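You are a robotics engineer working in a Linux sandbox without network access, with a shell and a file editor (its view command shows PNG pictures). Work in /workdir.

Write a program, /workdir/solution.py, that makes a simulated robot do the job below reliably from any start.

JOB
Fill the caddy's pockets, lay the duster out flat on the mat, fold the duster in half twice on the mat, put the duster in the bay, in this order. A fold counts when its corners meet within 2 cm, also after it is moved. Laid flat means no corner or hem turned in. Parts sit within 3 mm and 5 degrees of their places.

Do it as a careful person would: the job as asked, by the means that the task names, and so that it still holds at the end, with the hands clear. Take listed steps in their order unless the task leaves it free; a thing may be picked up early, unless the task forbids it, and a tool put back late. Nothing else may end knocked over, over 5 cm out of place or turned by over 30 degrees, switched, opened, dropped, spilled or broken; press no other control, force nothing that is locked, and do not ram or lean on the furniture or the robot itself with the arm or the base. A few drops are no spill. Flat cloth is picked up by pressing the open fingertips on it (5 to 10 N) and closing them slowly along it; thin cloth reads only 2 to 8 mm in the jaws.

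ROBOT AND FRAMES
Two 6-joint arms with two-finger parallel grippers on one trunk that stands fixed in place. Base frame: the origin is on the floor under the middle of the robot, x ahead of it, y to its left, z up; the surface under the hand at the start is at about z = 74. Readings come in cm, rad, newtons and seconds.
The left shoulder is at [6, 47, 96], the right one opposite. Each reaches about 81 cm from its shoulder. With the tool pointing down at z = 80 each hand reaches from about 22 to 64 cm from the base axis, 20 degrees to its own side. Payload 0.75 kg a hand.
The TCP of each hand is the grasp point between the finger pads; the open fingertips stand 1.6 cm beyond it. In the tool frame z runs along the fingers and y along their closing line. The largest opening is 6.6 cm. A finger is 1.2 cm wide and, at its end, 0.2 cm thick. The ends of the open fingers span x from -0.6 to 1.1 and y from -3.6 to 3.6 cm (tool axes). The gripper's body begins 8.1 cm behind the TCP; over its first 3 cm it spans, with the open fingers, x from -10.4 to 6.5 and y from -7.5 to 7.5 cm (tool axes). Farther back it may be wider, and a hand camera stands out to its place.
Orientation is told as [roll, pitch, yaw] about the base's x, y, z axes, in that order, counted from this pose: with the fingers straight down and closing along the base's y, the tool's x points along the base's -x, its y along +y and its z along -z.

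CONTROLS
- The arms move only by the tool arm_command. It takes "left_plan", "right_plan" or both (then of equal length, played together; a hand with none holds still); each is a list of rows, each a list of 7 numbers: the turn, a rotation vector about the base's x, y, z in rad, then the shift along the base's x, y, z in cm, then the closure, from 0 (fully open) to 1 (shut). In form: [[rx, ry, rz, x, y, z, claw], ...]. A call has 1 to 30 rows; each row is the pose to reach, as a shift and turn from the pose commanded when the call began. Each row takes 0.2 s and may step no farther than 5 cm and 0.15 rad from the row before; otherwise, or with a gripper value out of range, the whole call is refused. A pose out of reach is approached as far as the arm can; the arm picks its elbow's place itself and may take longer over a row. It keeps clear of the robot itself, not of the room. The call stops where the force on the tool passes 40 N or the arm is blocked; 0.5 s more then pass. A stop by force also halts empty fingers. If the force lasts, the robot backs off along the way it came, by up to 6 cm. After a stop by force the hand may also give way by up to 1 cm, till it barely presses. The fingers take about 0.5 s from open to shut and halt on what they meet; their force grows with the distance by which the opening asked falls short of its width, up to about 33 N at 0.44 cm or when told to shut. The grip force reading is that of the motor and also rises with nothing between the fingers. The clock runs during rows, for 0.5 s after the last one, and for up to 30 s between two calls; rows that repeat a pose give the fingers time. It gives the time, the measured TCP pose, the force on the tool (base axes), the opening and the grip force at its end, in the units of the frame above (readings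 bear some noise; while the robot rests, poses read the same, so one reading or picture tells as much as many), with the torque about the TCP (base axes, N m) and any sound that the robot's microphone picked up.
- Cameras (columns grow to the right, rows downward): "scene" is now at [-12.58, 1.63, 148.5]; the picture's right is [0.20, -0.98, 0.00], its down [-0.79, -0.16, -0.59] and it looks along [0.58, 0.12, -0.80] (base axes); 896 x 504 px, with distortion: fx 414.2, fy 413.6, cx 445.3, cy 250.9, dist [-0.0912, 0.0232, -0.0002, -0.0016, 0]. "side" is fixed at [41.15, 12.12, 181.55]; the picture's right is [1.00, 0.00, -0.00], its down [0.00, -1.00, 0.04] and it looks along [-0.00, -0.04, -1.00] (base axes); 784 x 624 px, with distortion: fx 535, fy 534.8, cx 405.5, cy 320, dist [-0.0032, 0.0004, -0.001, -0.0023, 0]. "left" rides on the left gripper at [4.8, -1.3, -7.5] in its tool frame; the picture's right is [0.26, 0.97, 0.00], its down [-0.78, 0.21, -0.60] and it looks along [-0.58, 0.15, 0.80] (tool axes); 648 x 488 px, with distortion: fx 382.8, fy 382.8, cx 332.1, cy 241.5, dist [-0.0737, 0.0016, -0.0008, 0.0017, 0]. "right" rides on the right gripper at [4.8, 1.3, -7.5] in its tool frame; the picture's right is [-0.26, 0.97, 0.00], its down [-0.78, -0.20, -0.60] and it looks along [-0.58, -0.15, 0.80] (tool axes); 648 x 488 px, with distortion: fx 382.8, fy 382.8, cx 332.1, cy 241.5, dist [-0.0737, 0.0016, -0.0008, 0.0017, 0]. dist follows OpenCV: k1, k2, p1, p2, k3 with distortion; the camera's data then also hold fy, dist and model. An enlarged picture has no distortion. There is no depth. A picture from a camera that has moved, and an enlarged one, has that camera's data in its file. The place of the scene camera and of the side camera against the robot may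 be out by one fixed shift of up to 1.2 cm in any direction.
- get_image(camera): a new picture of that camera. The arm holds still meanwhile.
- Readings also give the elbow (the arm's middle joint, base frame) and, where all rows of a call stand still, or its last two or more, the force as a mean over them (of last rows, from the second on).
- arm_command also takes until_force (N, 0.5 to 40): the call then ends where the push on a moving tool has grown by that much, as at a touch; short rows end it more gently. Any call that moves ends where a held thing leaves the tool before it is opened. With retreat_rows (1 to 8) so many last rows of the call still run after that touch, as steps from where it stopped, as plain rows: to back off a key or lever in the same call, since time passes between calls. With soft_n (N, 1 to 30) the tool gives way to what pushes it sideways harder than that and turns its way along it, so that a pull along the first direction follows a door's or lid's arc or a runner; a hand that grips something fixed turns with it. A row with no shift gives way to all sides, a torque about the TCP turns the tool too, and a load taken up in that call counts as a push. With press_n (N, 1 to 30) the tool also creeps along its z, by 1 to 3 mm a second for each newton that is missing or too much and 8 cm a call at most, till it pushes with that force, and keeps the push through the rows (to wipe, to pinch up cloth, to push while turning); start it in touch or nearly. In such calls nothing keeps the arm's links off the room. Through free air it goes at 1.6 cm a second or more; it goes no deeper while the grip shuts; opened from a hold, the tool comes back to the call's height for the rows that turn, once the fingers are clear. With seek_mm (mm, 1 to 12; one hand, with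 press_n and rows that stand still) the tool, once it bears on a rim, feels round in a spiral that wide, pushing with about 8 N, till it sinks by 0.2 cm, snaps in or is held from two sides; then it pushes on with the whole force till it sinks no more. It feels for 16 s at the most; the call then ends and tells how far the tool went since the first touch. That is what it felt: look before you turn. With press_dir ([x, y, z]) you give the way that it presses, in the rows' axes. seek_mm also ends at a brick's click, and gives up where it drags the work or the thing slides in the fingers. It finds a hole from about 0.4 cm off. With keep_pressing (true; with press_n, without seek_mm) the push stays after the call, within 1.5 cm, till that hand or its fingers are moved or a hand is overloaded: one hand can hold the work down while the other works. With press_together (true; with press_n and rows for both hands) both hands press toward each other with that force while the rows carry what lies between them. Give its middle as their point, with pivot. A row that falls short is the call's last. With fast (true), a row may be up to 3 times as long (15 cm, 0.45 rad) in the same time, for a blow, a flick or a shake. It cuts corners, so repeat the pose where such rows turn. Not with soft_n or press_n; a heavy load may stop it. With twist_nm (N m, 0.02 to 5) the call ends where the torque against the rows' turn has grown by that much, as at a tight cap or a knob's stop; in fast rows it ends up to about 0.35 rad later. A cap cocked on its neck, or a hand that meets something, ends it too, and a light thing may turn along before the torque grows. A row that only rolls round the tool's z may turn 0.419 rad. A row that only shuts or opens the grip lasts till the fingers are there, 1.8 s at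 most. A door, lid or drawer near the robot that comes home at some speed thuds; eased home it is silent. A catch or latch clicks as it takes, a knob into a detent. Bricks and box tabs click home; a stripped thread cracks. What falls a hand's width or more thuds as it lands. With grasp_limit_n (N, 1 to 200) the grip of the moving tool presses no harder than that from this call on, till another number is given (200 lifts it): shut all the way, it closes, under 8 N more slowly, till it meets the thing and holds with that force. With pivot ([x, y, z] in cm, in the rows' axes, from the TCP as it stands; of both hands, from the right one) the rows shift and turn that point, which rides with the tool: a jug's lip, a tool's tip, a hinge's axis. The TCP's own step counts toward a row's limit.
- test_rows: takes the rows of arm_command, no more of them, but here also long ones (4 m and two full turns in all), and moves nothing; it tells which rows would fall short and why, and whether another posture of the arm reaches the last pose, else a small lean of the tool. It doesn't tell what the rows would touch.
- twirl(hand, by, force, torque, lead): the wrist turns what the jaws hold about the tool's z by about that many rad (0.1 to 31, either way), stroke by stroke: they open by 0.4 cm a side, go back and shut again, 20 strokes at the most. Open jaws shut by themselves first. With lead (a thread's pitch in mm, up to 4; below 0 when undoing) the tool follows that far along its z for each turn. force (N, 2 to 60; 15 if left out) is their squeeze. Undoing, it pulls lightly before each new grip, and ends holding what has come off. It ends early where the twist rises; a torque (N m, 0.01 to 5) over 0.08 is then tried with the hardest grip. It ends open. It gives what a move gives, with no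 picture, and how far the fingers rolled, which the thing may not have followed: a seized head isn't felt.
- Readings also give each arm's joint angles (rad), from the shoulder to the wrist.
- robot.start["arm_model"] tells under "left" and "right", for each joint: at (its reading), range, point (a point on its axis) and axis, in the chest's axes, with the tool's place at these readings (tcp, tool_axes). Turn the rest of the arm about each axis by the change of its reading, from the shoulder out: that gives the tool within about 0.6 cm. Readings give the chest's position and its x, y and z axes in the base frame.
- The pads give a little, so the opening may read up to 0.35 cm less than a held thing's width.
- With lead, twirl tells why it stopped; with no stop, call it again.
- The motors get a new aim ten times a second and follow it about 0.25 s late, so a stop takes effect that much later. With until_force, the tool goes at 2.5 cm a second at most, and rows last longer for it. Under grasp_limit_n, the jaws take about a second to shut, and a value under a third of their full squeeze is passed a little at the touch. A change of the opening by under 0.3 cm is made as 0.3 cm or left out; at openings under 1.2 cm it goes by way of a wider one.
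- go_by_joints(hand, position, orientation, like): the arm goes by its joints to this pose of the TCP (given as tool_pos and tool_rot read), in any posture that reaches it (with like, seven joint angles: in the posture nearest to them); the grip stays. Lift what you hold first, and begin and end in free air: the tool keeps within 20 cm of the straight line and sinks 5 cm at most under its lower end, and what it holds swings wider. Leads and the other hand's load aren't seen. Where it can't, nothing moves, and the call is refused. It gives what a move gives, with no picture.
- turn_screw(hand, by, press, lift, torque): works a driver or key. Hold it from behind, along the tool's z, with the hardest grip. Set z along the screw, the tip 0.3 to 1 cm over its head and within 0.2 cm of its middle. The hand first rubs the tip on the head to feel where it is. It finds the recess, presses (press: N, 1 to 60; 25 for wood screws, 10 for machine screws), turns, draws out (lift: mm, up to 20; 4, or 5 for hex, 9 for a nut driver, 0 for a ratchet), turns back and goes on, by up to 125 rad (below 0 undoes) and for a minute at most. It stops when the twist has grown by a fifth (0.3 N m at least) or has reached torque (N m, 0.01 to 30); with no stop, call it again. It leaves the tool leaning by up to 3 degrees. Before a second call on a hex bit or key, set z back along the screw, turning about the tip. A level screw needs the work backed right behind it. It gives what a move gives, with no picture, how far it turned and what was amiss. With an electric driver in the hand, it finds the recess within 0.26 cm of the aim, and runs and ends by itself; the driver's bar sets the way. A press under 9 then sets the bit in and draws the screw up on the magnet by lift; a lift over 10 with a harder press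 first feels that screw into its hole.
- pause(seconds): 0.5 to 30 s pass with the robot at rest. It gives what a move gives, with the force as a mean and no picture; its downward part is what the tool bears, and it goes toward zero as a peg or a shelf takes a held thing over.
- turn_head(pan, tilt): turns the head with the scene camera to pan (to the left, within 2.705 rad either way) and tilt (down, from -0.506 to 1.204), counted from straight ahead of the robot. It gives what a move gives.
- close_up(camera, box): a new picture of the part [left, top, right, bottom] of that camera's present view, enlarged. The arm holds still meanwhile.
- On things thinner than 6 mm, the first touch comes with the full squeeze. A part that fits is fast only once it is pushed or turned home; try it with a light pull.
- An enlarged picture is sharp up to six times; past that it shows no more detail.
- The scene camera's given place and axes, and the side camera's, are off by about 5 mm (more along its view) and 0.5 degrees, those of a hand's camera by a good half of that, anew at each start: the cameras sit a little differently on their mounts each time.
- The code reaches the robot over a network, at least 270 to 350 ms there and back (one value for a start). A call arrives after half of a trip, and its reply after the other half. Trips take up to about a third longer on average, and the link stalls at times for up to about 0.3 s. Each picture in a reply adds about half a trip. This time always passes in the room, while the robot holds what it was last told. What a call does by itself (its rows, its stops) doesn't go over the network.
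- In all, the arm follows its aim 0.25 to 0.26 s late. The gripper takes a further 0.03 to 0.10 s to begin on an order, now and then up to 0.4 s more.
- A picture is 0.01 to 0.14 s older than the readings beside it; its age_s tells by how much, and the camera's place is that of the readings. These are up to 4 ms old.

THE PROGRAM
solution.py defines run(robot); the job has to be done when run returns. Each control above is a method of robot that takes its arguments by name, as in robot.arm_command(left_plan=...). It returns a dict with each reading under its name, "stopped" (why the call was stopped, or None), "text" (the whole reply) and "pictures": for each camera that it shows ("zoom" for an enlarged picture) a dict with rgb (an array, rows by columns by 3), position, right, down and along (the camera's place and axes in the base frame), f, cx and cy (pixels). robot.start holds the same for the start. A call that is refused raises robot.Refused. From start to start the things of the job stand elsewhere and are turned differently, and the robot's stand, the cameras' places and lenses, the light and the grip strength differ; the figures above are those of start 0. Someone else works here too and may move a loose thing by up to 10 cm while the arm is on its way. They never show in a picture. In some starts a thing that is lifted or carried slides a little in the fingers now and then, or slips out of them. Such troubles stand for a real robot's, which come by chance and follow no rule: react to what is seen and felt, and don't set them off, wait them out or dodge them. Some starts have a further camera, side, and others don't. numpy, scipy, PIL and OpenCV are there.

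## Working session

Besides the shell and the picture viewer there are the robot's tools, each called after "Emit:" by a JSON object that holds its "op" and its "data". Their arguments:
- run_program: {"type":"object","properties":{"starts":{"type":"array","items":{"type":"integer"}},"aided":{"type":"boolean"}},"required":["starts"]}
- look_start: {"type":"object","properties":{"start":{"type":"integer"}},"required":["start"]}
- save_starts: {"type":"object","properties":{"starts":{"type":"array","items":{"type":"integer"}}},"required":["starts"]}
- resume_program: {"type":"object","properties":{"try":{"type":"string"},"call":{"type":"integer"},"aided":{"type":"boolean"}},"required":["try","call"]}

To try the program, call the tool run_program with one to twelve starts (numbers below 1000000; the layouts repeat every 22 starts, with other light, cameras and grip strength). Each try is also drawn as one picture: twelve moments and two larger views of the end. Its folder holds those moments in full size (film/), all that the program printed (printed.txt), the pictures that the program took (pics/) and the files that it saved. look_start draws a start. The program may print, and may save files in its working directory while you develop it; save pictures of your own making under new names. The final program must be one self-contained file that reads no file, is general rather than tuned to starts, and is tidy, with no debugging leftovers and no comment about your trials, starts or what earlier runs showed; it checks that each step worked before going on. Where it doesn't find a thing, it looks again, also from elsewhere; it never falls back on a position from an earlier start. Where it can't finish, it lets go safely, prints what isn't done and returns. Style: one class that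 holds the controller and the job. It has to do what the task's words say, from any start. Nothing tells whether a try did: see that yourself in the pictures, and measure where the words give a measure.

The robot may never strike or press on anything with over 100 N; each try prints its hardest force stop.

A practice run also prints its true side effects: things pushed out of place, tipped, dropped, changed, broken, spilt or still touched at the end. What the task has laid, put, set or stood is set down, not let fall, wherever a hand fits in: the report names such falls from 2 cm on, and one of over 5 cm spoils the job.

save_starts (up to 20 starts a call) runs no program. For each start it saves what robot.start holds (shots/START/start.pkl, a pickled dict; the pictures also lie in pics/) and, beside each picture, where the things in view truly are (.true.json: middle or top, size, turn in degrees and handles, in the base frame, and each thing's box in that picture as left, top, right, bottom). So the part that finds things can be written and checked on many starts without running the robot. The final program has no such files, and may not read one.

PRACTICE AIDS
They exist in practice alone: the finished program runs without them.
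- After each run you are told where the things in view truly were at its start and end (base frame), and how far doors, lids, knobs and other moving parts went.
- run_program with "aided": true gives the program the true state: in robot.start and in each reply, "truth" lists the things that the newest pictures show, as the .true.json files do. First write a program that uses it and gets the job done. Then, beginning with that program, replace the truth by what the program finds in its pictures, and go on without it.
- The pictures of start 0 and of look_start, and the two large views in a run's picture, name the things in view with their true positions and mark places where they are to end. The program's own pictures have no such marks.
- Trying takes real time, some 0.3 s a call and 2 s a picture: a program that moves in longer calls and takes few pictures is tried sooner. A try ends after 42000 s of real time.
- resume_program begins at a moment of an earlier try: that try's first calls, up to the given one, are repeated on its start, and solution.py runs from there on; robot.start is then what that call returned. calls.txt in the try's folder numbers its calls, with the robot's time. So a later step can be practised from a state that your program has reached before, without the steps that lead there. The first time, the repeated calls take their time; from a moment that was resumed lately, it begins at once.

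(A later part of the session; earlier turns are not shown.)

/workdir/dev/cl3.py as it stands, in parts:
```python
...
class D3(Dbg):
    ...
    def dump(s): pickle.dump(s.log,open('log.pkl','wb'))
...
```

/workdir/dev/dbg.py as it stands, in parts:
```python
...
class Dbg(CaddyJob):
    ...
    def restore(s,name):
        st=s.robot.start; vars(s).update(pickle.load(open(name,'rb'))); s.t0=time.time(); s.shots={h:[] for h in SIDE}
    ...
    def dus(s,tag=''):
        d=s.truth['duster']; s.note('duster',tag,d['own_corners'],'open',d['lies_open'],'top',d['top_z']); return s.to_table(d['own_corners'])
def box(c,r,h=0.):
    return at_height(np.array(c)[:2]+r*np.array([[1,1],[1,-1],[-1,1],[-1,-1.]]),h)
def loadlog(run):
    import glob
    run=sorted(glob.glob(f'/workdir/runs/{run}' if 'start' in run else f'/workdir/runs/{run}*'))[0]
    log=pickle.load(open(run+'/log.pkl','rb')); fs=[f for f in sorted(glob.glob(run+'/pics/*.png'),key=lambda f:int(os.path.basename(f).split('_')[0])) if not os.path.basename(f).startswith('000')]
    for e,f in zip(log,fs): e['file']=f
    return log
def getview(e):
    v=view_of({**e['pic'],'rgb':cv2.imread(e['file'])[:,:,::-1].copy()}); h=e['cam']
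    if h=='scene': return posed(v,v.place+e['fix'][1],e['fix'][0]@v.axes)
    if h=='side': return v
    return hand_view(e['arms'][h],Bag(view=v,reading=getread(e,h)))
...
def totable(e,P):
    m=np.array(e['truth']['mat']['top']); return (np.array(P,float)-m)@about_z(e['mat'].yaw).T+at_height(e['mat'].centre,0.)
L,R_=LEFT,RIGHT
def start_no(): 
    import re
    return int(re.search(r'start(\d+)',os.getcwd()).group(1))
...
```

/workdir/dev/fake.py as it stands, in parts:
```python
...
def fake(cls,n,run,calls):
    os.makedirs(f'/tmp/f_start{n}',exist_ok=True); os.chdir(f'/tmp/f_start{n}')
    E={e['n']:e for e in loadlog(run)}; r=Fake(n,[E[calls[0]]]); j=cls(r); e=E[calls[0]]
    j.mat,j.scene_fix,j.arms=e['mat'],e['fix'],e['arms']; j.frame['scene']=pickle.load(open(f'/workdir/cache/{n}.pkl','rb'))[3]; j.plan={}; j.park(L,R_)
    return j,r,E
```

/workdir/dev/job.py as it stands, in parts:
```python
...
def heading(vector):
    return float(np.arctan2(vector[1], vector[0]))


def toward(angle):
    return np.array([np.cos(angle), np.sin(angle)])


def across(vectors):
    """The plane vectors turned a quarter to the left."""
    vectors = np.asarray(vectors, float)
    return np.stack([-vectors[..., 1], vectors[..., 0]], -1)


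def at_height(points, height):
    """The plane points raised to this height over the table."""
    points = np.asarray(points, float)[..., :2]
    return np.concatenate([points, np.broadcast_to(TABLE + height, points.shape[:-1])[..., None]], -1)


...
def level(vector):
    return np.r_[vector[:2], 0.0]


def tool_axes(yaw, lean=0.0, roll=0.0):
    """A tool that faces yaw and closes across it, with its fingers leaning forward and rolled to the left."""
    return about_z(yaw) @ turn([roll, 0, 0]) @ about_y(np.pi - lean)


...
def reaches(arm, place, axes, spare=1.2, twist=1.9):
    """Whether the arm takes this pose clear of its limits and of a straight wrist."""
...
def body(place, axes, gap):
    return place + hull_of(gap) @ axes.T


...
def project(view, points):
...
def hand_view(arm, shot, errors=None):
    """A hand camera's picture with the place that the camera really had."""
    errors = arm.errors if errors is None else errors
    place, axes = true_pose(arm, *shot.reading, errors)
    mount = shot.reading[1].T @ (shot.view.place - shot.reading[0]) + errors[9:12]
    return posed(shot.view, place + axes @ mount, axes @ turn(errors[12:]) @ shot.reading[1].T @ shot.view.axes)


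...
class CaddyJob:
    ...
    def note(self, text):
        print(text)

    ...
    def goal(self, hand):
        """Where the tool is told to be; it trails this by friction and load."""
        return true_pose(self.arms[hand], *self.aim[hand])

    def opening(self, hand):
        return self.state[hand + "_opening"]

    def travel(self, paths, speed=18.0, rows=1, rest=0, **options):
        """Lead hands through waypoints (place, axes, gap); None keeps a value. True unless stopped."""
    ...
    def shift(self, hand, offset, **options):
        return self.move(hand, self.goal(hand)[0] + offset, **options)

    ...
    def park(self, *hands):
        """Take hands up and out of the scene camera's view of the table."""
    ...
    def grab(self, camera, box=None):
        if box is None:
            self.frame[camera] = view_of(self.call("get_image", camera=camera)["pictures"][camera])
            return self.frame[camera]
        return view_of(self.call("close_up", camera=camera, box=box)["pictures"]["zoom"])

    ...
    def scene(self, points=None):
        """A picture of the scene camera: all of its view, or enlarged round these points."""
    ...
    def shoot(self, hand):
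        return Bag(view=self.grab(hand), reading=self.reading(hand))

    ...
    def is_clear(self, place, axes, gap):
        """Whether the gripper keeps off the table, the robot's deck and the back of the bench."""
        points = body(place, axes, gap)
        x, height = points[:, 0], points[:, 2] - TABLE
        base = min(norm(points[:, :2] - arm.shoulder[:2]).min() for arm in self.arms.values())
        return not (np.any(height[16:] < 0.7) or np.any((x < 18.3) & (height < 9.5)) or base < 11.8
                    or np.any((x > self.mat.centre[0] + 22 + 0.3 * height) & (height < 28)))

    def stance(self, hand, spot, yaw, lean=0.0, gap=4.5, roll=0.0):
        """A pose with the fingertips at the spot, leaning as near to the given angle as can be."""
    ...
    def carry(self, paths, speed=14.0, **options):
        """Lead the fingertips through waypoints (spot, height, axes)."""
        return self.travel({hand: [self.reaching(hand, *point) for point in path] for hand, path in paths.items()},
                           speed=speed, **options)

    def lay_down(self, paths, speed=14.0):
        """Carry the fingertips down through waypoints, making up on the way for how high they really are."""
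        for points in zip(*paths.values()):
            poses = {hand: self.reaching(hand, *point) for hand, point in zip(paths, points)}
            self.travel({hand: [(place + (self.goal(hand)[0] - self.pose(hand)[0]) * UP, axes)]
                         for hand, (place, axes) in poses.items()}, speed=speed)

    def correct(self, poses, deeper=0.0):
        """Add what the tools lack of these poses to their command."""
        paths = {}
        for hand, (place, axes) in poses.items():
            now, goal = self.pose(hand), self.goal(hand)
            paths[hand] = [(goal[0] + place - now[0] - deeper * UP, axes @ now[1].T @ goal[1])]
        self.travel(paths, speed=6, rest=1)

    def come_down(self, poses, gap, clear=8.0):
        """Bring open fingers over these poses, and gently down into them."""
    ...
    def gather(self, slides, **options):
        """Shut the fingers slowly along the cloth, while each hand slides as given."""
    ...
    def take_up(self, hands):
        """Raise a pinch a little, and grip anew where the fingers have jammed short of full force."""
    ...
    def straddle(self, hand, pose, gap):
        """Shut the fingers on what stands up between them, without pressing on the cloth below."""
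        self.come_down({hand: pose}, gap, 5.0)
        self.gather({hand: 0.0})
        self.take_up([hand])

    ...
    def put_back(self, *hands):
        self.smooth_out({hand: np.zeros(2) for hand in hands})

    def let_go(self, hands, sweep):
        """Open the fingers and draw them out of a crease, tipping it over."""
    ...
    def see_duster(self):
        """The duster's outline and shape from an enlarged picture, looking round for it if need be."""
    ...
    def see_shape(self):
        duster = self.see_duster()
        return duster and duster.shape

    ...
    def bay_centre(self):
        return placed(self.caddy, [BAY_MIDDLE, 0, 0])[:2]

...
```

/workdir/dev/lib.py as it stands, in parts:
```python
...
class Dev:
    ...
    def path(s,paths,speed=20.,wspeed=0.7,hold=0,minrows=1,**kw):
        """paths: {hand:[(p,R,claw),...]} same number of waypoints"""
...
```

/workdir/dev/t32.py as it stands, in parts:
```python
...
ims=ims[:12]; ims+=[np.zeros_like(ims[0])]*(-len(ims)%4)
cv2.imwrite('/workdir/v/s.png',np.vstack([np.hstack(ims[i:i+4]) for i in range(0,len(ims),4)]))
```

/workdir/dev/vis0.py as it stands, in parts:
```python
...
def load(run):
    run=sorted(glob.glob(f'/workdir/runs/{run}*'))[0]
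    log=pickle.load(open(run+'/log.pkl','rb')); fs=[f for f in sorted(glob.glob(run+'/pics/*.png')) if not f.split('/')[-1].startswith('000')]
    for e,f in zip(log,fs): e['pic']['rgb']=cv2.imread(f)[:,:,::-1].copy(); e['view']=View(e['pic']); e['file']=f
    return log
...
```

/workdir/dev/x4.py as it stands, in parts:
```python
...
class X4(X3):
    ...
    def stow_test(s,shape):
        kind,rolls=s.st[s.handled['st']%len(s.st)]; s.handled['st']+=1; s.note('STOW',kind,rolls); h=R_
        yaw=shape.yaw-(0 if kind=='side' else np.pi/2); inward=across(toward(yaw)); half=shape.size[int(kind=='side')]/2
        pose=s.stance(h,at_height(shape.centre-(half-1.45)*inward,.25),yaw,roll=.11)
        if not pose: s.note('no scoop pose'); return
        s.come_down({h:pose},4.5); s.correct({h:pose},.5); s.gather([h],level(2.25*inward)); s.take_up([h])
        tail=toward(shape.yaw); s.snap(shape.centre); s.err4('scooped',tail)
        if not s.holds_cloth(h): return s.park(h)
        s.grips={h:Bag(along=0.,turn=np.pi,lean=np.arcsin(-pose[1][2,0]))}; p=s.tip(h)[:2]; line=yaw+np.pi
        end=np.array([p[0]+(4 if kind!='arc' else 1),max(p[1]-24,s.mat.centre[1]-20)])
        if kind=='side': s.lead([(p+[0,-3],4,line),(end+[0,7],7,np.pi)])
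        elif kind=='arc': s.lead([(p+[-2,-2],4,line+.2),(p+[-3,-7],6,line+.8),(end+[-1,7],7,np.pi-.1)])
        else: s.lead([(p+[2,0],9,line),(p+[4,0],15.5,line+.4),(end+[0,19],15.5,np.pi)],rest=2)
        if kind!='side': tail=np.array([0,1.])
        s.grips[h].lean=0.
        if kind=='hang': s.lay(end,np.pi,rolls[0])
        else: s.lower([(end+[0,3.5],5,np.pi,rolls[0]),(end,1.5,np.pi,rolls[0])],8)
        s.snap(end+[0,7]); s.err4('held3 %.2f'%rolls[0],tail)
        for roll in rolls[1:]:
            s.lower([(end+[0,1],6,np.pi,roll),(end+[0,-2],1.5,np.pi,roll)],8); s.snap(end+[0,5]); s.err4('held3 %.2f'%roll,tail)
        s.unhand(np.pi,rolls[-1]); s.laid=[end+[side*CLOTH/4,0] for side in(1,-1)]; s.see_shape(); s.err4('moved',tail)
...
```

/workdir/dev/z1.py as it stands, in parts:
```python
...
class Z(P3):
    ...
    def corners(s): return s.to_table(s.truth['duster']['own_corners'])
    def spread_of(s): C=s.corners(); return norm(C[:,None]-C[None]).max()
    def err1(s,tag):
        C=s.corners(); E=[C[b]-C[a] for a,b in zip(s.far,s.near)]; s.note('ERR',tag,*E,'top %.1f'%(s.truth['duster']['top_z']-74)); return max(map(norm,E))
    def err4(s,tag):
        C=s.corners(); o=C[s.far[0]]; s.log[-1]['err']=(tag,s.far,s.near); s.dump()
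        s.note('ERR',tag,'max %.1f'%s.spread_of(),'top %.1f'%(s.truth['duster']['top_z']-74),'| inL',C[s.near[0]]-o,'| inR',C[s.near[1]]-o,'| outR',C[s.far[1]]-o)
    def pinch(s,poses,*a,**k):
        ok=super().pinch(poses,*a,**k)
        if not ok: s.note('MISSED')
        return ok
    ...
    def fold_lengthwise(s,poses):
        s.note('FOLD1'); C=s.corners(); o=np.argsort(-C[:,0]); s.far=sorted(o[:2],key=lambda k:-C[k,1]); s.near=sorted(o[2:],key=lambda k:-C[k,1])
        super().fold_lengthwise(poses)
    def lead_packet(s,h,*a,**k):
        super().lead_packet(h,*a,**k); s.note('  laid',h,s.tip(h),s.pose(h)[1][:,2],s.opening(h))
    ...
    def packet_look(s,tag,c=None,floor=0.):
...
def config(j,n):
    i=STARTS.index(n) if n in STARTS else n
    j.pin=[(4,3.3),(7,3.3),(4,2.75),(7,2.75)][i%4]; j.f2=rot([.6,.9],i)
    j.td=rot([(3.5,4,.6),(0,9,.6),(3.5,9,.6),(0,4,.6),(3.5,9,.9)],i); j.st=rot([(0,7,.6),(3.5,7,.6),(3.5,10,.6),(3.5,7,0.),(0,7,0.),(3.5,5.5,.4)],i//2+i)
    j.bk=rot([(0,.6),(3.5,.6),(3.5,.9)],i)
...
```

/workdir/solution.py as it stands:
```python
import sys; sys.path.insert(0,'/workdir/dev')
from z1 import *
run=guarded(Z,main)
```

```bash
cd /workdir; cat > dev/z2.py <<'E'
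from z1 import *
class Y(Z):
    bias1=0.; shift2=0.; probing=True
    def probe(s,tag,h=None):
        if not s.probing: return
        c=s.tip(h) if h else s.corners().mean(0); s.tag='probe '+tag; s.scene(np.vstack([box(c[:2]+[0,5],14,0.),box(c[:2]+[0,5],14,max(c[2]-74,0)+2)])); s.err4(tag); s.tag=None
        if h: s.note('     tip',s.tip(h),'o',s.opening(h),'top corner-tip',s.corners()[s.far[0]]-s.tip(h))
    def low_view(s,spot,yaw,hand=L,dist=13.,height=6.):
        best=None
        for lean in np.arange(.3,.95,.05):
            axes=tool_axes(yaw,lean)
            for hh in np.arange(height,height+8,.5):
                place=at_height(spot-dist*toward(yaw),hh)-axes@HAND_CAMERA
                if reaches(s.arms[hand],place,axes) and s.is_clear(place,axes,FULL_GAP) and body(place,axes,FULL_GAP)[:,2].min()>TABLE+2.2:
                    if best is None or hh<best[0]: best=hh,lean,place,axes
                    break
        if not best: s.note('no low view',yaw); return
        hh,lean,place,axes=best
        s.travel({hand:[(np.r_[s.goal(hand)[0][:2],max(s.goal(hand)[0][2],TABLE+12)],),(place+6*UP,axes,FULL_GAP),(place,)]},speed=20,rest=2)
        s.tag='low'; shot=s.shoot(hand); v=hand_view(s.arms[hand],shot); s.log[-1]['err']=('low',s.far,s.near)
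        px=project(v,at_height(spot,.7)); s.note('low',yaw,hh,lean,px,v.place)
        b=np.clip(np.r_[px-[110,80],px+[110,80]],0,[648,488,648,488]); s.tag='lowz'; s.grab(hand,[int(a) for a in b]); s.log[-1]['err']=('low',s.far,s.near); s.dump(); s.tag=None
    def first_fold_pinches(s,shape):
        P=super().first_fold_pinches(shape)
        return P and {h:(p+level(s.bias1*toward(shape.yaw)),a) for h,(p,a) in P.items()}
    def fold2(s,strip,rolls=(1.1,1.1,.7,.6),sweep=3.5):
        hand, middle = LEFT if strip.centre[1] > 3 else RIGHT, strip.corners.mean(0)+[0,s.shift2]
        crease = strip.corners[1:3].mean(0) + 1.2 * toward(strip.yaw)+[0,s.shift2]
        crease = s.stance(hand, at_height(crease, 0.3), strip.yaw, gap=6.5)
        ridge = s.stance(hand, at_height(middle, 0.45), strip.yaw)
        if not (crease and ridge and s.pinch({hand: crease}, 6.5, middle)): s.park(hand); return
        s.travel({hand: [(crease[0] + 4 * UP,), (crease[0] + 0.5 * UP,), (None, None, 2.0), (crease[0] + 6 * UP,)]}, speed=7)
        s.straddle(hand, ridge, 4.5)
        if s.opening(hand) < 0.2: s.put_back(hand); return
        end = np.maximum(s.mat.centre - [9.5, 7], [37, 6 if hand == LEFT else -30])
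        s.carry({hand: [(middle, 11.0, ridge[1]), (end + [0, 22], 16.0, tool_axes(0.0,0.,rolls[0]), (0, -SIDE[hand]))]}, speed=10, rest=3)
        s.probe('hang2',hand)
        s.lead_packet(hand, end, 0.0, ((19, 12.0, rolls[0]), (10, 8.5, rolls[1])))
        s.probe('touch2',hand)
        s.lead_packet(hand, end, 0.0, ((2.5, 3.6, rolls[2]), (0, 1.2, rolls[3])))
        s.probe('down2',hand)
        s.let_go([hand], np.array([0, -sweep]))
        s.laid = [end + [side * CLOTH / 4, 0] for side in (1, -1)]
    def scoop2(s,hand,packet,bite=3.7,roll=.11,gap=4.5):
        inward = across(toward(packet.yaw))
        spot = packet.corners[2:].mean(0) + (bite-gap/2) * inward - 0.4 * toward(packet.yaw)
        pose = s.stance(hand, at_height(spot, 0.0+gap/2*np.sin(roll)), packet.yaw, roll=roll)
        if pose is None: s.note('no scoop pose'); return False
        s.come_down({hand: pose}, gap); s.correct({hand: pose}, 0.5); s.probe('open',hand)
        s.gather({hand: level(gap/2 * inward)}); s.probe('shut',hand)
        s.take_up([hand]); return s.opening(hand)>.15
    def bay2(s,packet,height=7.,roll=.6,sweep=2.):
        yaw, start = heading(s.caddy[1][:, 0]), s.tip(RIGHT)[:2]
        end = s.bay_centre() - 4.8 * across(toward(yaw)) - 0.8 * toward(yaw)
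        s.carry({RIGHT: [(start + [0.2 * (end[0] - start[0]), -3], 4.0, tool_axes(packet.yaw, 0.0, roll / 2), (0, 1)),
                            ([end[0], max(start[1] - 14, end[1] + 25)], height - 1, tool_axes(yaw, 0.0, roll), (0, 1))]}, speed=10)
        s.probe('dragged',R_)
        s.lead_packet(RIGHT, end, yaw, ((20, height, roll), (height + 1, height, roll), (2.5, 4.6, roll), (0, 1.7, roll)), 9)
        s.probe('downbay',R_)
        s.let_go([RIGHT], -sweep * across(toward(yaw)))
def resumed(j,n,call):
    j.restore(f'/workdir/runs/052_start{n}/s{call}.pkl'); config(j,n); j.n=0; j.log=[]
FLAT={9:227,5:201}
def main(j):
    n=start_no(); resumed(j,n,FLAT[n]); j.bias1=.45
    d=j.see_duster(); j.fold_lengthwise(j.first_fold_pinches(d.shape)); sh=j.see_shape(); j.err1('fold1')
    j.low_view(sh.corners[0],-np.pi/2); j.park(L)
    j.fold2(sh); p=j.see_shape(); j.err4('fold2')
    j.low_view(p.corners[0],-np.pi/2); j.low_view(p.corners[0],-2.2); j.low_view(p.corners[0],-np.pi/2,dist=17.,height=9.); j.park(L)
    if j.scoop2(R_,p): j.bay2(p); j.packet_look('bay',j.bay_centre(),FLOOR)
E
sed -i 's/from z1/from z2/; s/guarded(Z/guarded(Y/' solution.py
cat > /tmp/t2.py <<'E'
import sys; sys.path.insert(0,'/workdir/dev')
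from fake import *
from z2 import *
for n,flat,strip,packet in((9,227,242,404),(5,201,216,238)):
    j,r,E=fake(Y,n,f'052_start{n}',[flat]); D=[k for k,e in E.items() if e['tag']=='duster']; near=lambda k:E[min(D,key=lambda a:abs(a-k))]
    st=pickle.load(open(f'/workdir/runs/052_start{n}/s{flat}.pkl','rb')); j.caddy,j.found=st['caddy'],st['found']; config(j,n); j.bias1=.45
    d=j.see_duster(); j.fold_lengthwise(j.first_fold_pinches(d.shape)); r.pics=[near(strip)]; sh=j.see_shape(); j.err1('fold1')
    j.low_view(sh.corners[0],-np.pi/2); j.park(L)
    j.fold2(sh); r.pics=[near(packet)]; p=j.see_shape(); j.err4('fold2')
    j.low_view(p.corners[0],-np.pi/2); j.low_view(p.corners[0],-2.2); j.low_view(p.corners[0],-np.pi/2,dist=17.,height=9.); j.park(L)
    if j.scoop2(R_,p): j.bay2(p)
    print(n,''.join(l.split(']',1)[1][:150].rstrip()+'\n' for l in open('log.txt') if not any(w in l for w in('ERR','  at ','saved','  up ','quad','LOOK','down','width','pair'))))
E
python3 /tmp/t2.py; ls runs/052_start9/s227.pkl runs/052_start5/s201.pkl; sed -n 226,229p runs/052_start9/calls.txt;  sed -n 200,203p runs/052_start5/calls.txt
```

```text
9  FOLD1
 low -1.5707963267948966 6.0 0.7999999999999998 [328.31 208.85] [ -8.74  -0.96 151.34]
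      tip [37.03  8.99 89.28] o 0.4 top corner-tip [  7.8    1.68 -15.18]
   laid right [37.02 -3.01 82.49] [ 0.    0.89 -0.45] 0.4
      tip [37.02 -3.01 82.49] o 0.4 top corner-tip [ 7.81 13.69 -8.39]
   laid right [ 37.02 -13.02  75.2 ] [ 0.    0.56 -0.83] 0.4
      tip [ 37.02 -13.02  75.2 ] o 0.4 top corner-tip [ 7.81 23.7  -1.1 ]
 low -1.5707963267948966 6.0 0.7999999999999998 [434.14 213.5 ] [ -8.77  -0.91 151.29]
 low -2.2 6.0 0.7999999999999998 [433.   213.05] [ -8.99  -1.43 151.45]
 low -1.5707963267948966 9.0 0.44999999999999996 [434.64 213.06] [ -8.9   -1.78 151.04]
      tip [ 35.92 -13.23  73.75] o 4.5 top corner-tip [ 4.28 14.02  0.55]
      tip [ 35.86 -10.98  73.75] o 0.4 top corner-tip [ 4.34 11.77  0.55]
      tip [ 44.71 -25.    79.28] o 0.4 top corner-tip [-4.51 25.79 -4.98]
   laid right [ 44.7  -57.26  75.7 ] [ 0.    0.56 -0.83] 0.4
      tip [ 44.7  -57.26  75.7 ] o 0.4 top corner-tip [-4.5  58.05 -1.4 ]

5  FOLD1
 low -1.5707963267948966 6.0 0.7999999999999998 [164.49 199.89] [-11.2    0.84 149.55]
      tip [40.91 29.17 89.31] o 0.4 top corner-tip [  6.95  -3.99 -15.01]
   laid left [40.91 17.17 82.5 ] [-0.    0.81 -0.58] 0.4
      tip [40.91 17.17 82.5 ] o 0.4 top corner-tip [ 6.95  8.01 -8.2 ]
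   laid left [40.92  7.17 75.2 ] [-0.    0.3  -0.96] 0.4
      tip [40.92  7.17 75.2 ] o 0.4 top corner-tip [ 6.94 18.01 -0.9 ]
 low -1.5707963267948966 6.0 0.7999999999999998 [223.53 204.63] [-11.08   0.8  149.54]
 low -2.2 6.0 0.7999999999999998 [224.94 206.07] [-10.62   2.35 150.39]
 low -1.5707963267948966 9.0 0.44999999999999996 [223.51 201.09] [-10.8    1.04 150.19]
      tip [40.12  5.97 73.75] o 4.5 top corner-tip [ 6.52 13.32  1.65]
      tip [39.8   7.88 74.82] o 0.4 top corner-tip [ 6.84 11.4   0.58]
      tip [55.41 -6.21 79.3 ] o 0.4 top corner-tip [-8.77 25.49 -3.9 ]
   laid right [ 55.41 -37.16  75.7 ] [ 0.    0.56 -0.83] 0.4
      tip [ 55.41 -37.16  75.7 ] o 0.4 top corner-tip [-8.77 56.44 -0.3 ]

runs/052_start5/s201.pkl
runs/052_start9/s227.pkl
226 467.8 s arm_command
227 468.0 s close_up
228 472.9 s arm_command
229 474.3 s arm_command
200 434.8 s arm_command
201 435.2 s close_up
202 440.4 s arm_command
203 441.9 s arm_command
```

Emit:
{"op": "resume_program", "data": {"try": "052_start9", "call": 227, "aided": true}}

```text
start 9: the program ran to its end; ended at 625 s after 73 calls; force stops 0; side effects: none; picture: runs/053_start9/film.png
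truly, at the start (base frame, cm): lens cleaner bottle middle [56.5, -36.7, 78.8], turned 165.0 degrees; pocket line tester middle [27.2, -33.4, 77.4], turned 69.0 degrees; pocket torch middle [35.5, -31.1, 77.8], turned 45.0 degrees; fuse case middle [42.3, -34.2, 75.8], turned 6.0 degrees; spare lock relay middle [41.6, -25.8, 75.9], turned 62.0 degrees; spare push switch middle [48.1, -28.5, 75.8], turned -164.0 degrees; small screw pot middle [50.2, -36.2, 76.0], turned -158.0 degrees; duster middle [39.4, 13.9, 75.5], its own corners [[44.1, 20.2, 74.1], [40.2, 14.9, 74.1], [29.0, 5.1, 74.1], [29.5, 14.5, 74.1]], 28% lying open; mat top [39.6, -6.0, 74.0], turned -90.0 degrees; bay top [45.6, -52.5, 74.4], turned -90.0 degrees; service caddy middle [38.8, -52.5, 75.2], turned -90.0 degrees; leaflet middle [74.3, -35.7, 87.3], turned -87.0 degrees
truly, at the end (base frame, cm): lens cleaner bottle middle [32.6, -45.7, 79.2], turned 164.0 degrees; pocket line tester middle [32.7, -52.5, 77.8], turned 89.0 degrees; pocket torch middle [32.6, -59.4, 78.2], turned 43.0 degrees; fuse case middle [26.0, -45.1, 76.2], turned -90.0 degrees; spare lock relay middle [26.0, -50.4, 76.3], turned 90.0 degrees; spare push switch middle [26.1, -54.9, 76.2], turned 46.0 degrees; small screw pot middle [26.0, -59.9, 76.4], turned 171.0 degrees; duster middle [43.3, -50.0, 75.2], its own corners [[50.3, -42.9, 75.9], [47.9, -41.3, 77.0], [49.9, -44.5, 74.5], [50.9, -44.6, 75.1]], 26% lying open; mat top [39.6, -6.0, 74.0], turned -90.0 degrees; bay top [45.7, -52.5, 74.4], turned -90.0 degrees; service caddy middle [38.8, -52.5, 75.2], turned -90.0 degrees
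```

```bash
cd /workdir; d=$(ls -d runs/053*); cut -c1-200 $d/log.txt | grep -v -E "saved|  at "
```

```text
[1|p1|t468|r2] LOOK 1.01 at [1.58 0.83] [29.75 29.68 28.96 29.46] 0 [0.36 0.52 0.02 0.09] 0.41 0.03 true 1.0 top 0.7 [29.1, 29.3, 29.4, 29.7, 41.2, 41.9]
[1|p1|t468|r2] FOLD1
[6|p1|t482|r59]   up l [41.28  7.67 74.97] o=0.23 g=31.3 r [ 41.44 -17.55  75.13] o=0.21 g=32.2
[16|p2|t506|r206] LOOK 0.51 at [-2.4   2.59] [15.05 29.78 15.01 29.38] -3 [0.49 1.23 0.42 0.11] 1.13 0.03 true 0.51 top 1.8 [29.1, 0.4, 29.2, 0.9, 28.9, 29.4]
[16|p2|t506|r206] ERR fold1 [-0.8 -0.3 -0.1] [-0.3 -0.2 -0.1] top 1.8
[18|p3|t512|r220] low -1.5707963267948966 6.0 0.7999999999999998 [322.87 158.14] [44.4  24.43 79.62]
[25|p4|t538|r352]   up r [30.45 -3.86 75.01] o=0.21 g=32.1
[31|p4|t550|r430]   up r [37.15 -3.47 75.51] o=0.29 g=31.7
[33|p5|t556|r473] ERR hang2 max 5.3 top 17.3 | inL [ 0.39 -1.8  -1.2 ] | inR [-2.71 -3.29 -3.2 ] | outR [-0.01 -3.8  -1.6 ]
[33|p5|t556|r473]      tip [36.71  8.59 89.16] o 0.29 top corner-tip [  3.63   3.61 -10.36]
[35|p5|t560|r500]   laid right [36.6  -3.56 82.96] [-0.    0.88 -0.48] 0.29
[36|p6|t560|r503] ERR touch2 max 5.4 top 10.7 | inL [ 0.1  0.4 -0.2] | inR [-5.   -1.38 -0.2 ] | outR [-0.6 -0.8  0. ]
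[36|p6|t560|r503]      tip [36.6  -3.56 82.96] o 0.29 top corner-tip [ 4.71  6.46 -8.66]
[38|p6|t563|r528]   laid right [ 37.02 -13.2   76.36] [ 0.    0.56 -0.83] 0.29
[39|p7|t563|r531] ERR down2 max 5.5 top 5.1 | inL [-0.1  0.5 -0.2] | inR [-5.01 -1.98 -0.5 ] | outR [-0.5 -0.9 -0.5]
[39|p7|t563|r531]      tip [ 37.02 -13.2   76.36] o 0.29 top corner-tip [ 4.87 11.09 -1.76]
[42|p8|t570|r555] LOOK 0.25 at [-3.28 -3.45] [14.02 15.89 13.35 15.66] 12 [0.51 0.59 0.66 0.74] 0.76 0.14 true 0.24 top 3.9 [5.6, 4.5, 1.3, 0.4, 1.6, 5.4]
[42|p8|t570|r555] ERR fold2 max 5.6 top 3.9 | inL [ 0.   0.4 -0.2] | inR [-4.91 -2.18 -0.4 ] | outR [-0.5 -1.1 -0.4]
[44|p9|t576|r567] low -1.5707963267948966 6.0 0.7999999999999998 [320.95 159.85] [40.22 12.61 79.67]
[47|p11|t580|r575] low -2.2 6.0 0.7999999999999998 [330.9  173.68] [48.13 10.86 79.11]
[50|p13|t584|r584] low -1.5707963267948966 9.0 0.44999999999999996 [286.88 253.61] [40.49 16.67 82.88]
[57|p15|t598|r631] ERR open max 5.6 top 2.6 | inL [ 0.   0.4 -0.2] | inR [-4.91 -2.38 -0.4 ] | outR [-0.4 -1.1 -0.4]
[57|p15|t598|r631]      tip [ 37.75 -15.83  74.13] o 4.45 top corner-tip [ 4.04 14.11  0.37]
[59|p16|t601|r656] ERR shut max 5.5 top 2.5 | inL [-0.2  0.6 -0.2] | inR [-4.51 -2.88 -0.3 ] | outR [-0.4 -1.  -0.3]
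[59|p16|t601|r656]      tip [ 37.66 -13.85  74.05] o 0.36 top corner-tip [ 3.14 13.24  0.35]
[60|p16|t604|r672]   up r [ 37.17 -14.2   75.37] o=0.21 g=31.6
[62|p17|t606|r697] ERR dragged max 5.6 top 7.2 | inL [-0.2  0.7 -0.2] | inR [-5.01 -2.18 -0.2 ] | outR [-0.6 -1.  -0.2]
[62|p17|t606|r697]      tip [ 44.44 -28.72  79.91] o 0.21 top corner-tip [ 4.5  11.88 -5.61]
[66|p17|t614|r763]   laid right [ 44.17 -56.97  75.82] [ 0.    0.57 -0.82] 0.21
[67|p18|t614|r767] ERR downbay max 4.8 top 4.1 | inL [-0.59  1.7   0.8 ] | inR [-2.99  3.31  1.9 ] | outR [-1.   0.1 -0.6]
[67|p18|t614|r767]      tip [ 44.17 -56.97  75.82] o 0.21 top corner-tip [ 6.67 12.33 -0.72]
[70|p19|t620|r788] ERR bay max 4.8 top 4.0 | inL [-0.59  1.7   0.8 ] | inR [-2.99  3.31  1.9 ] | outR [-1.   0.1 -0.6]
[73|p20|t625|r799]   hand [10.03 17.32 15.96 18.94] [2.03 0.1  1.84 1.14] 1.64 0.50 False [-0.63  2.79]
```

```bash
cd /workdir; cat > dev/mk.py <<'E'
"sheet with true corners marked: mk.py RUN cols [tags]"
import sys; sys.path.insert(0,'/workdir/dev')
from dbg import *
cols=int(sys.argv[2]); w=1800//cols; h=w*3//4; ims=[]; tags=sys.argv[3].split(',') if len(sys.argv)>3 else None
for run in sys.argv[1].split(','):
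  for e in loadlog(run):
    if not e.get('err') or tags and not any(str(e['tag']).startswith(t) for t in tags): continue
    v=getview(e); im=v.rgb[:,:,::-1].copy(); f=min(w/im.shape[1],h/im.shape[0]); im=cv2.resize(im,None,fx=f,fy=f,interpolation=cv2.INTER_AREA)[:h,:w]
    C=totable(e,e['truth']['duster']['own_corners']); _,far,near=e['err']
    for k,c in zip([far[0],near[0],near[1],far[1]],[(0,0,255),(255,0,255),(255,0,0),(255,255,255)]): cv2.circle(im,tuple(int(a*f) for a in np.clip(project(v,C[k]),-999,9999)),3,c,1)
    t=np.zeros((h,w,3),np.uint8); t[:im.shape[0],:im.shape[1]]=im
    for c,th in(((0,0,0),3),((255,255,255),1)): cv2.putText(t,f"{run[-3:]} n{e['n']} {e['tag']}",(3,14),0,.5,c,th)
    ims.append(t)
ims+=[np.zeros((h,w,3),np.uint8)]*(-len(ims)%cols)
cv2.imwrite('/workdir/v/s.png',np.vstack([np.hstack(ims[i:i+cols]) for i in range(0,len(ims),cols)]))
E
python3 dev/mk.py 053 4
```

```text
(no output)
```

View /workdir/v/s.png

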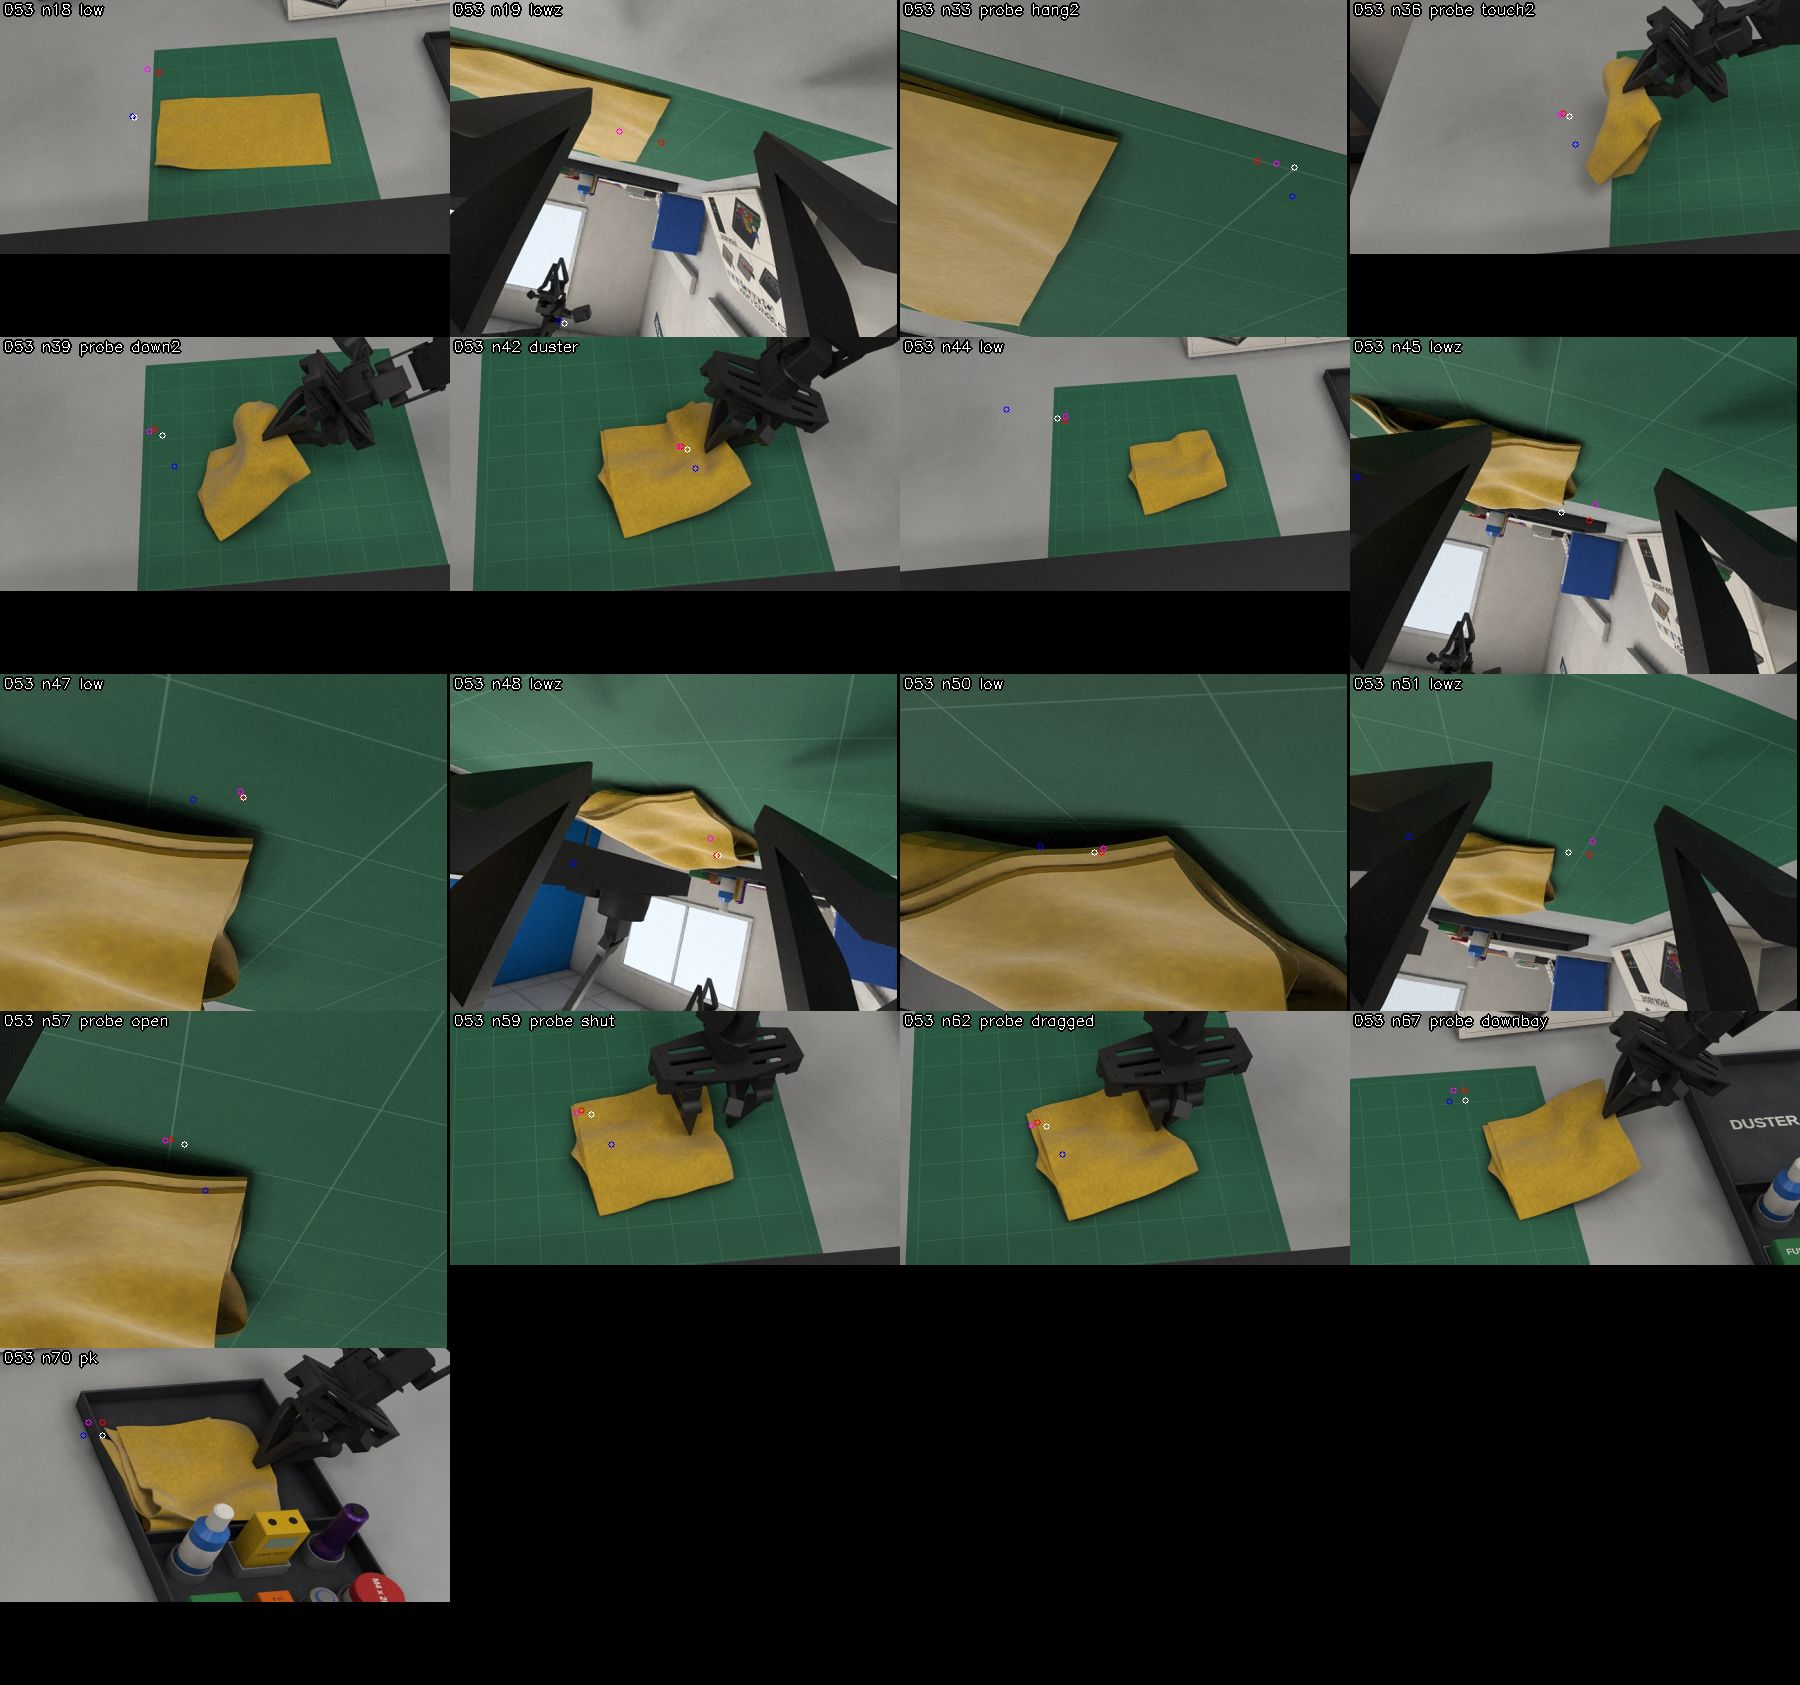

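```bash
cd /workdir; ls runs/053_start9/pics | head -5; python3 - <<'E'
import re
s=open('dev/dbg.py').read()
s=s.replace("    for e,f in zip(log,fs): e['file']=f","    for e,f in zip(log,fs[len(fs)-len(log):] if 0<len(fs)-len(log)<3 else fs): e['file']=f")
open('dev/dbg.py','w').write(s)
E
python3 dev/mk.py 053 3 lowz,"probe hang","probe touch"
```

```text
269_zoom.json
269_zoom.png
270_zoom.json
270_zoom.png
286_zoom.json
```

View /workdir/v/s.png

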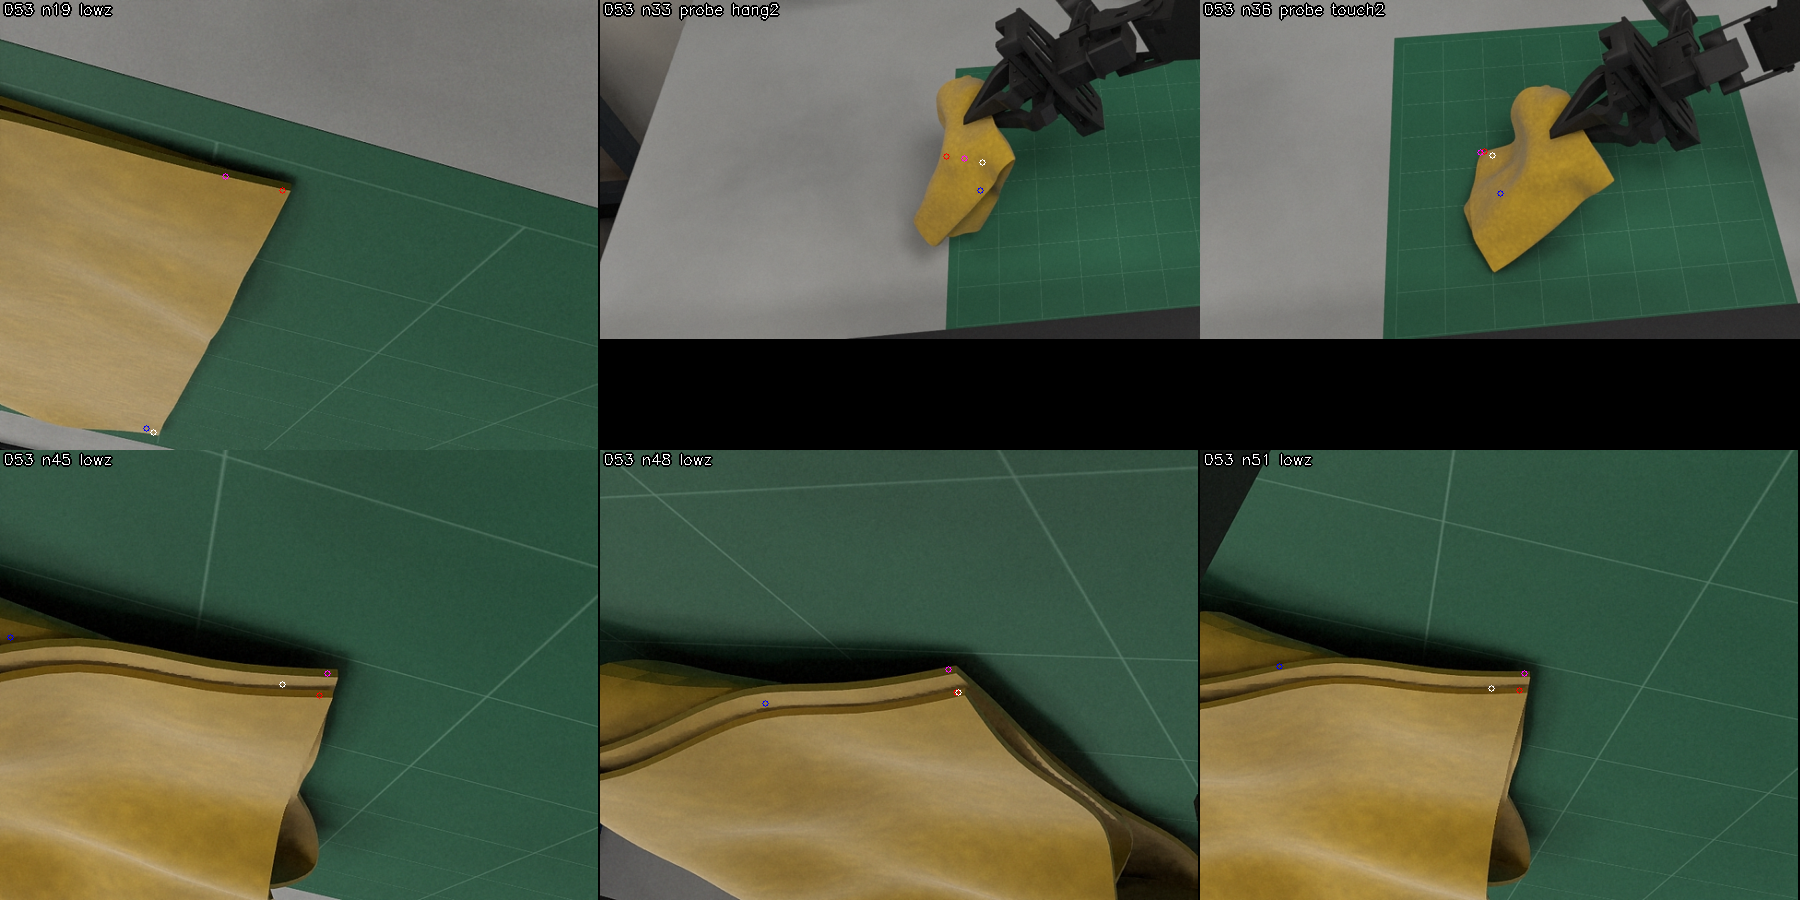

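```bash
cd /workdir; cat > dev/z3.py <<'E'
from z2 import *
class X(Y):
    def err4(s,tag):
        C=s.corners(); o=C[s.far[1]]; s.log[-1]['err']=(tag,s.far,s.near); s.dump()
        s.note('ERR',tag,'max %.1f'%s.spread_of(),'top %.1f'%(s.truth['duster']['top_z']-74),'z4 %.1f'%(o[2]-74),'| L3',C[s.near[1]]-o,'| L2',C[s.near[0]]-o,'| L1',C[s.far[0]]-o)
    def own(s,tag,h):
        s.tag='own '+tag; s.grab(h,[130,110,530,410]); s.err4(tag); s.tag=None
    def fold2(s,strip,along=0.,roll=.3,drag=4.):
        hand, middle = LEFT if strip.centre[1] > 8 else RIGHT, strip.corners.mean(0)-[0,s.shift2]
        crease = strip.corners[1:3].mean(0) + 1.2 * toward(strip.yaw)-[0,s.shift2]
        crease = s.stance(hand, at_height(crease, 0.3), strip.yaw, gap=6.5)
        ridge = s.stance(hand, at_height(middle+along*toward(strip.yaw), 0.45), strip.yaw)
        if not (crease and ridge and s.pinch({hand: crease}, 6.5, middle)): s.park(hand); return
        s.travel({hand: [(crease[0] + 4 * UP,), (crease[0] + 0.5 * UP,), (None, None, 2.0), (crease[0] + 6 * UP,)]}, speed=7)
        s.straddle(hand, ridge, 4.5)
        if s.opening(hand) < 0.2: s.put_back(hand); return
        end = np.array([max(s.mat.centre[0]-9.5,37)+along, max(s.mat.centre[1]-16.5,0) if hand==L else s.mat.centre[1]-14])+[0,13]
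        way=lambda back,height,r:(end-[0,back],height,tool_axes(0.,0.,-r),(0,-1) if hand==L else (1,0))
        s.carry({hand: [(middle+along*toward(strip.yaw), 11.0, ridge[1]), way(13+drag+2,16.5,0.)]}, speed=10, rest=3)
        s.probe('hang2',hand)
        s.lay_down({hand:[way(12+drag,12.5,.3*roll),way(7,8.5,.7*roll),way(1.5,3.4,roll),way(0,1.2,roll)]},10)
        s.let_go([hand], np.array([0, 3.5]))
        s.laid = [end + [side * CLOTH / 4, 0] for side in (1, -1)]
    def clasp(s,spot,yaw,bite=4.,gap=5.5,roll=.11):
        inward=across(toward(yaw)); hand=R_
        pose = s.stance(hand, at_height(spot+(bite-gap/2)*inward, gap/2*np.sin(roll)), yaw, roll=roll,gap=gap)
        if pose is None: s.note('no clasp pose'); return False
        s.come_down({hand: pose}, gap); s.correct({hand: pose}, 0.5); s.own('open',hand)
        s.gather({hand: level(gap/2 * inward)}); s.own('shut',hand)
        s.take_up([hand]); s.shift(hand,3*UP,speed=8,rest=1); s.own('lifted',hand); return True
    def unclasp(s,yaw,floor=0.,sweep=2.5):
        inward=across(toward(yaw)); s.lay_down({R_:[(s.tip(R_)[:2]-1.5*inward,floor+1.2,tool_axes(yaw,0.,.4),(0,1))]},8); s.own('down',R_)
        s.let_go([R_],-sweep*inward)
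def main(j):
    n=start_no(); resumed(j,n,FLAT[n]); j.bias1=.6; j.shift2=.4
    d=j.see_duster(); j.fold_lengthwise(j.first_fold_pinches(d.shape)); sh=j.see_shape(); j.err1('fold1')
    j.fold2(sh); p=j.see_shape(); j.err4('fold2')
    if j.clasp(p.corners[3]-2.5*toward(p.yaw),p.yaw): j.unclasp(p.yaw)
    p=j.see_shape(); j.err4('edge')
    if j.clasp(p.corners[3],p.yaw+np.pi/4,4.5,6.): j.unclasp(p.yaw+np.pi/4)
    p=j.see_shape(); j.err4('corner')
E
sed -i 's/from z2/from z3/; s/guarded(Y/guarded(X/' solution.py
cat > /tmp/t3.py <<'E'
import sys; sys.path.insert(0,'/workdir/dev')
from fake import *
from z3 import *
for n,flat,strip,packet in((9,227,242,404),(5,201,216,238)):
    j,r,E=fake(X,n,f'052_start{n}',[flat]); D=[k for k,e in E.items() if e['tag']=='duster']; near=lambda k:E[min(D,key=lambda a:abs(a-k))]
    st=pickle.load(open(f'/workdir/runs/052_start{n}/s{flat}.pkl','rb')); j.caddy,j.found=st['caddy'],st['found']; config(j,n); j.bias1=.45
    d=j.see_duster(); j.fold_lengthwise(j.first_fold_pinches(d.shape)); r.pics=[near(strip)]; sh=j.see_shape(); j.err1('fold1')
    j.fold2(sh); r.pics=[near(packet)]; p=j.see_shape(); j.err4('fold2')
    if j.clasp(p.corners[3]-2.5*toward(p.yaw),p.yaw): j.unclasp(p.yaw)
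    if j.clasp(p.corners[3],p.yaw+np.pi/4,4.5,6.): j.unclasp(p.yaw+np.pi/4)
    print(n,''.join(l.split(']',1)[1][:150].rstrip()+'\n' for l in open('log.txt') if not any(w in l for w in('ERR','  at ','saved','quad','LOOK','down','width','pair'))))
E
python3 /tmp/t3.py
```

```text
9  FOLD1
   up l [41.75  7.43 77.1 ] o=0.4 g=30 r [ 41.7  -17.74  77.1 ] o=0.4 g=30
   up r [31.97 -3.97 77.1 ] o=0.4 g=30
   up r [37.88 -4.   77.25] o=0.4 g=30
      tip [ 37.01 -26.01  89.8 ] o 0.4 top corner-tip [  7.82  36.69 -15.7 ]
   up r [ 40.72 -10.54  76.6 ] o=0.4 g=30
   up r [ 40.06 -11.37  76.63] o=0.4 g=30

5  FOLD1
   up l [47.31 23.62 77.1 ] o=0.4 g=30 r [47.25 -1.63 77.1 ] o=0.4 g=30
   up l [34.92 11.64 77.1 ] o=0.4 g=30
   up l [40.75 11.24 77.25] o=0.4 g=30
      tip [40.92 -6.   89.8 ] o 0.4 top corner-tip [  6.94  31.18 -15.5 ]
   up r [45.48  8.81 80.  ] o=0.4 g=30
   up r [44.97  8.18 76.63] o=0.4 g=30
```

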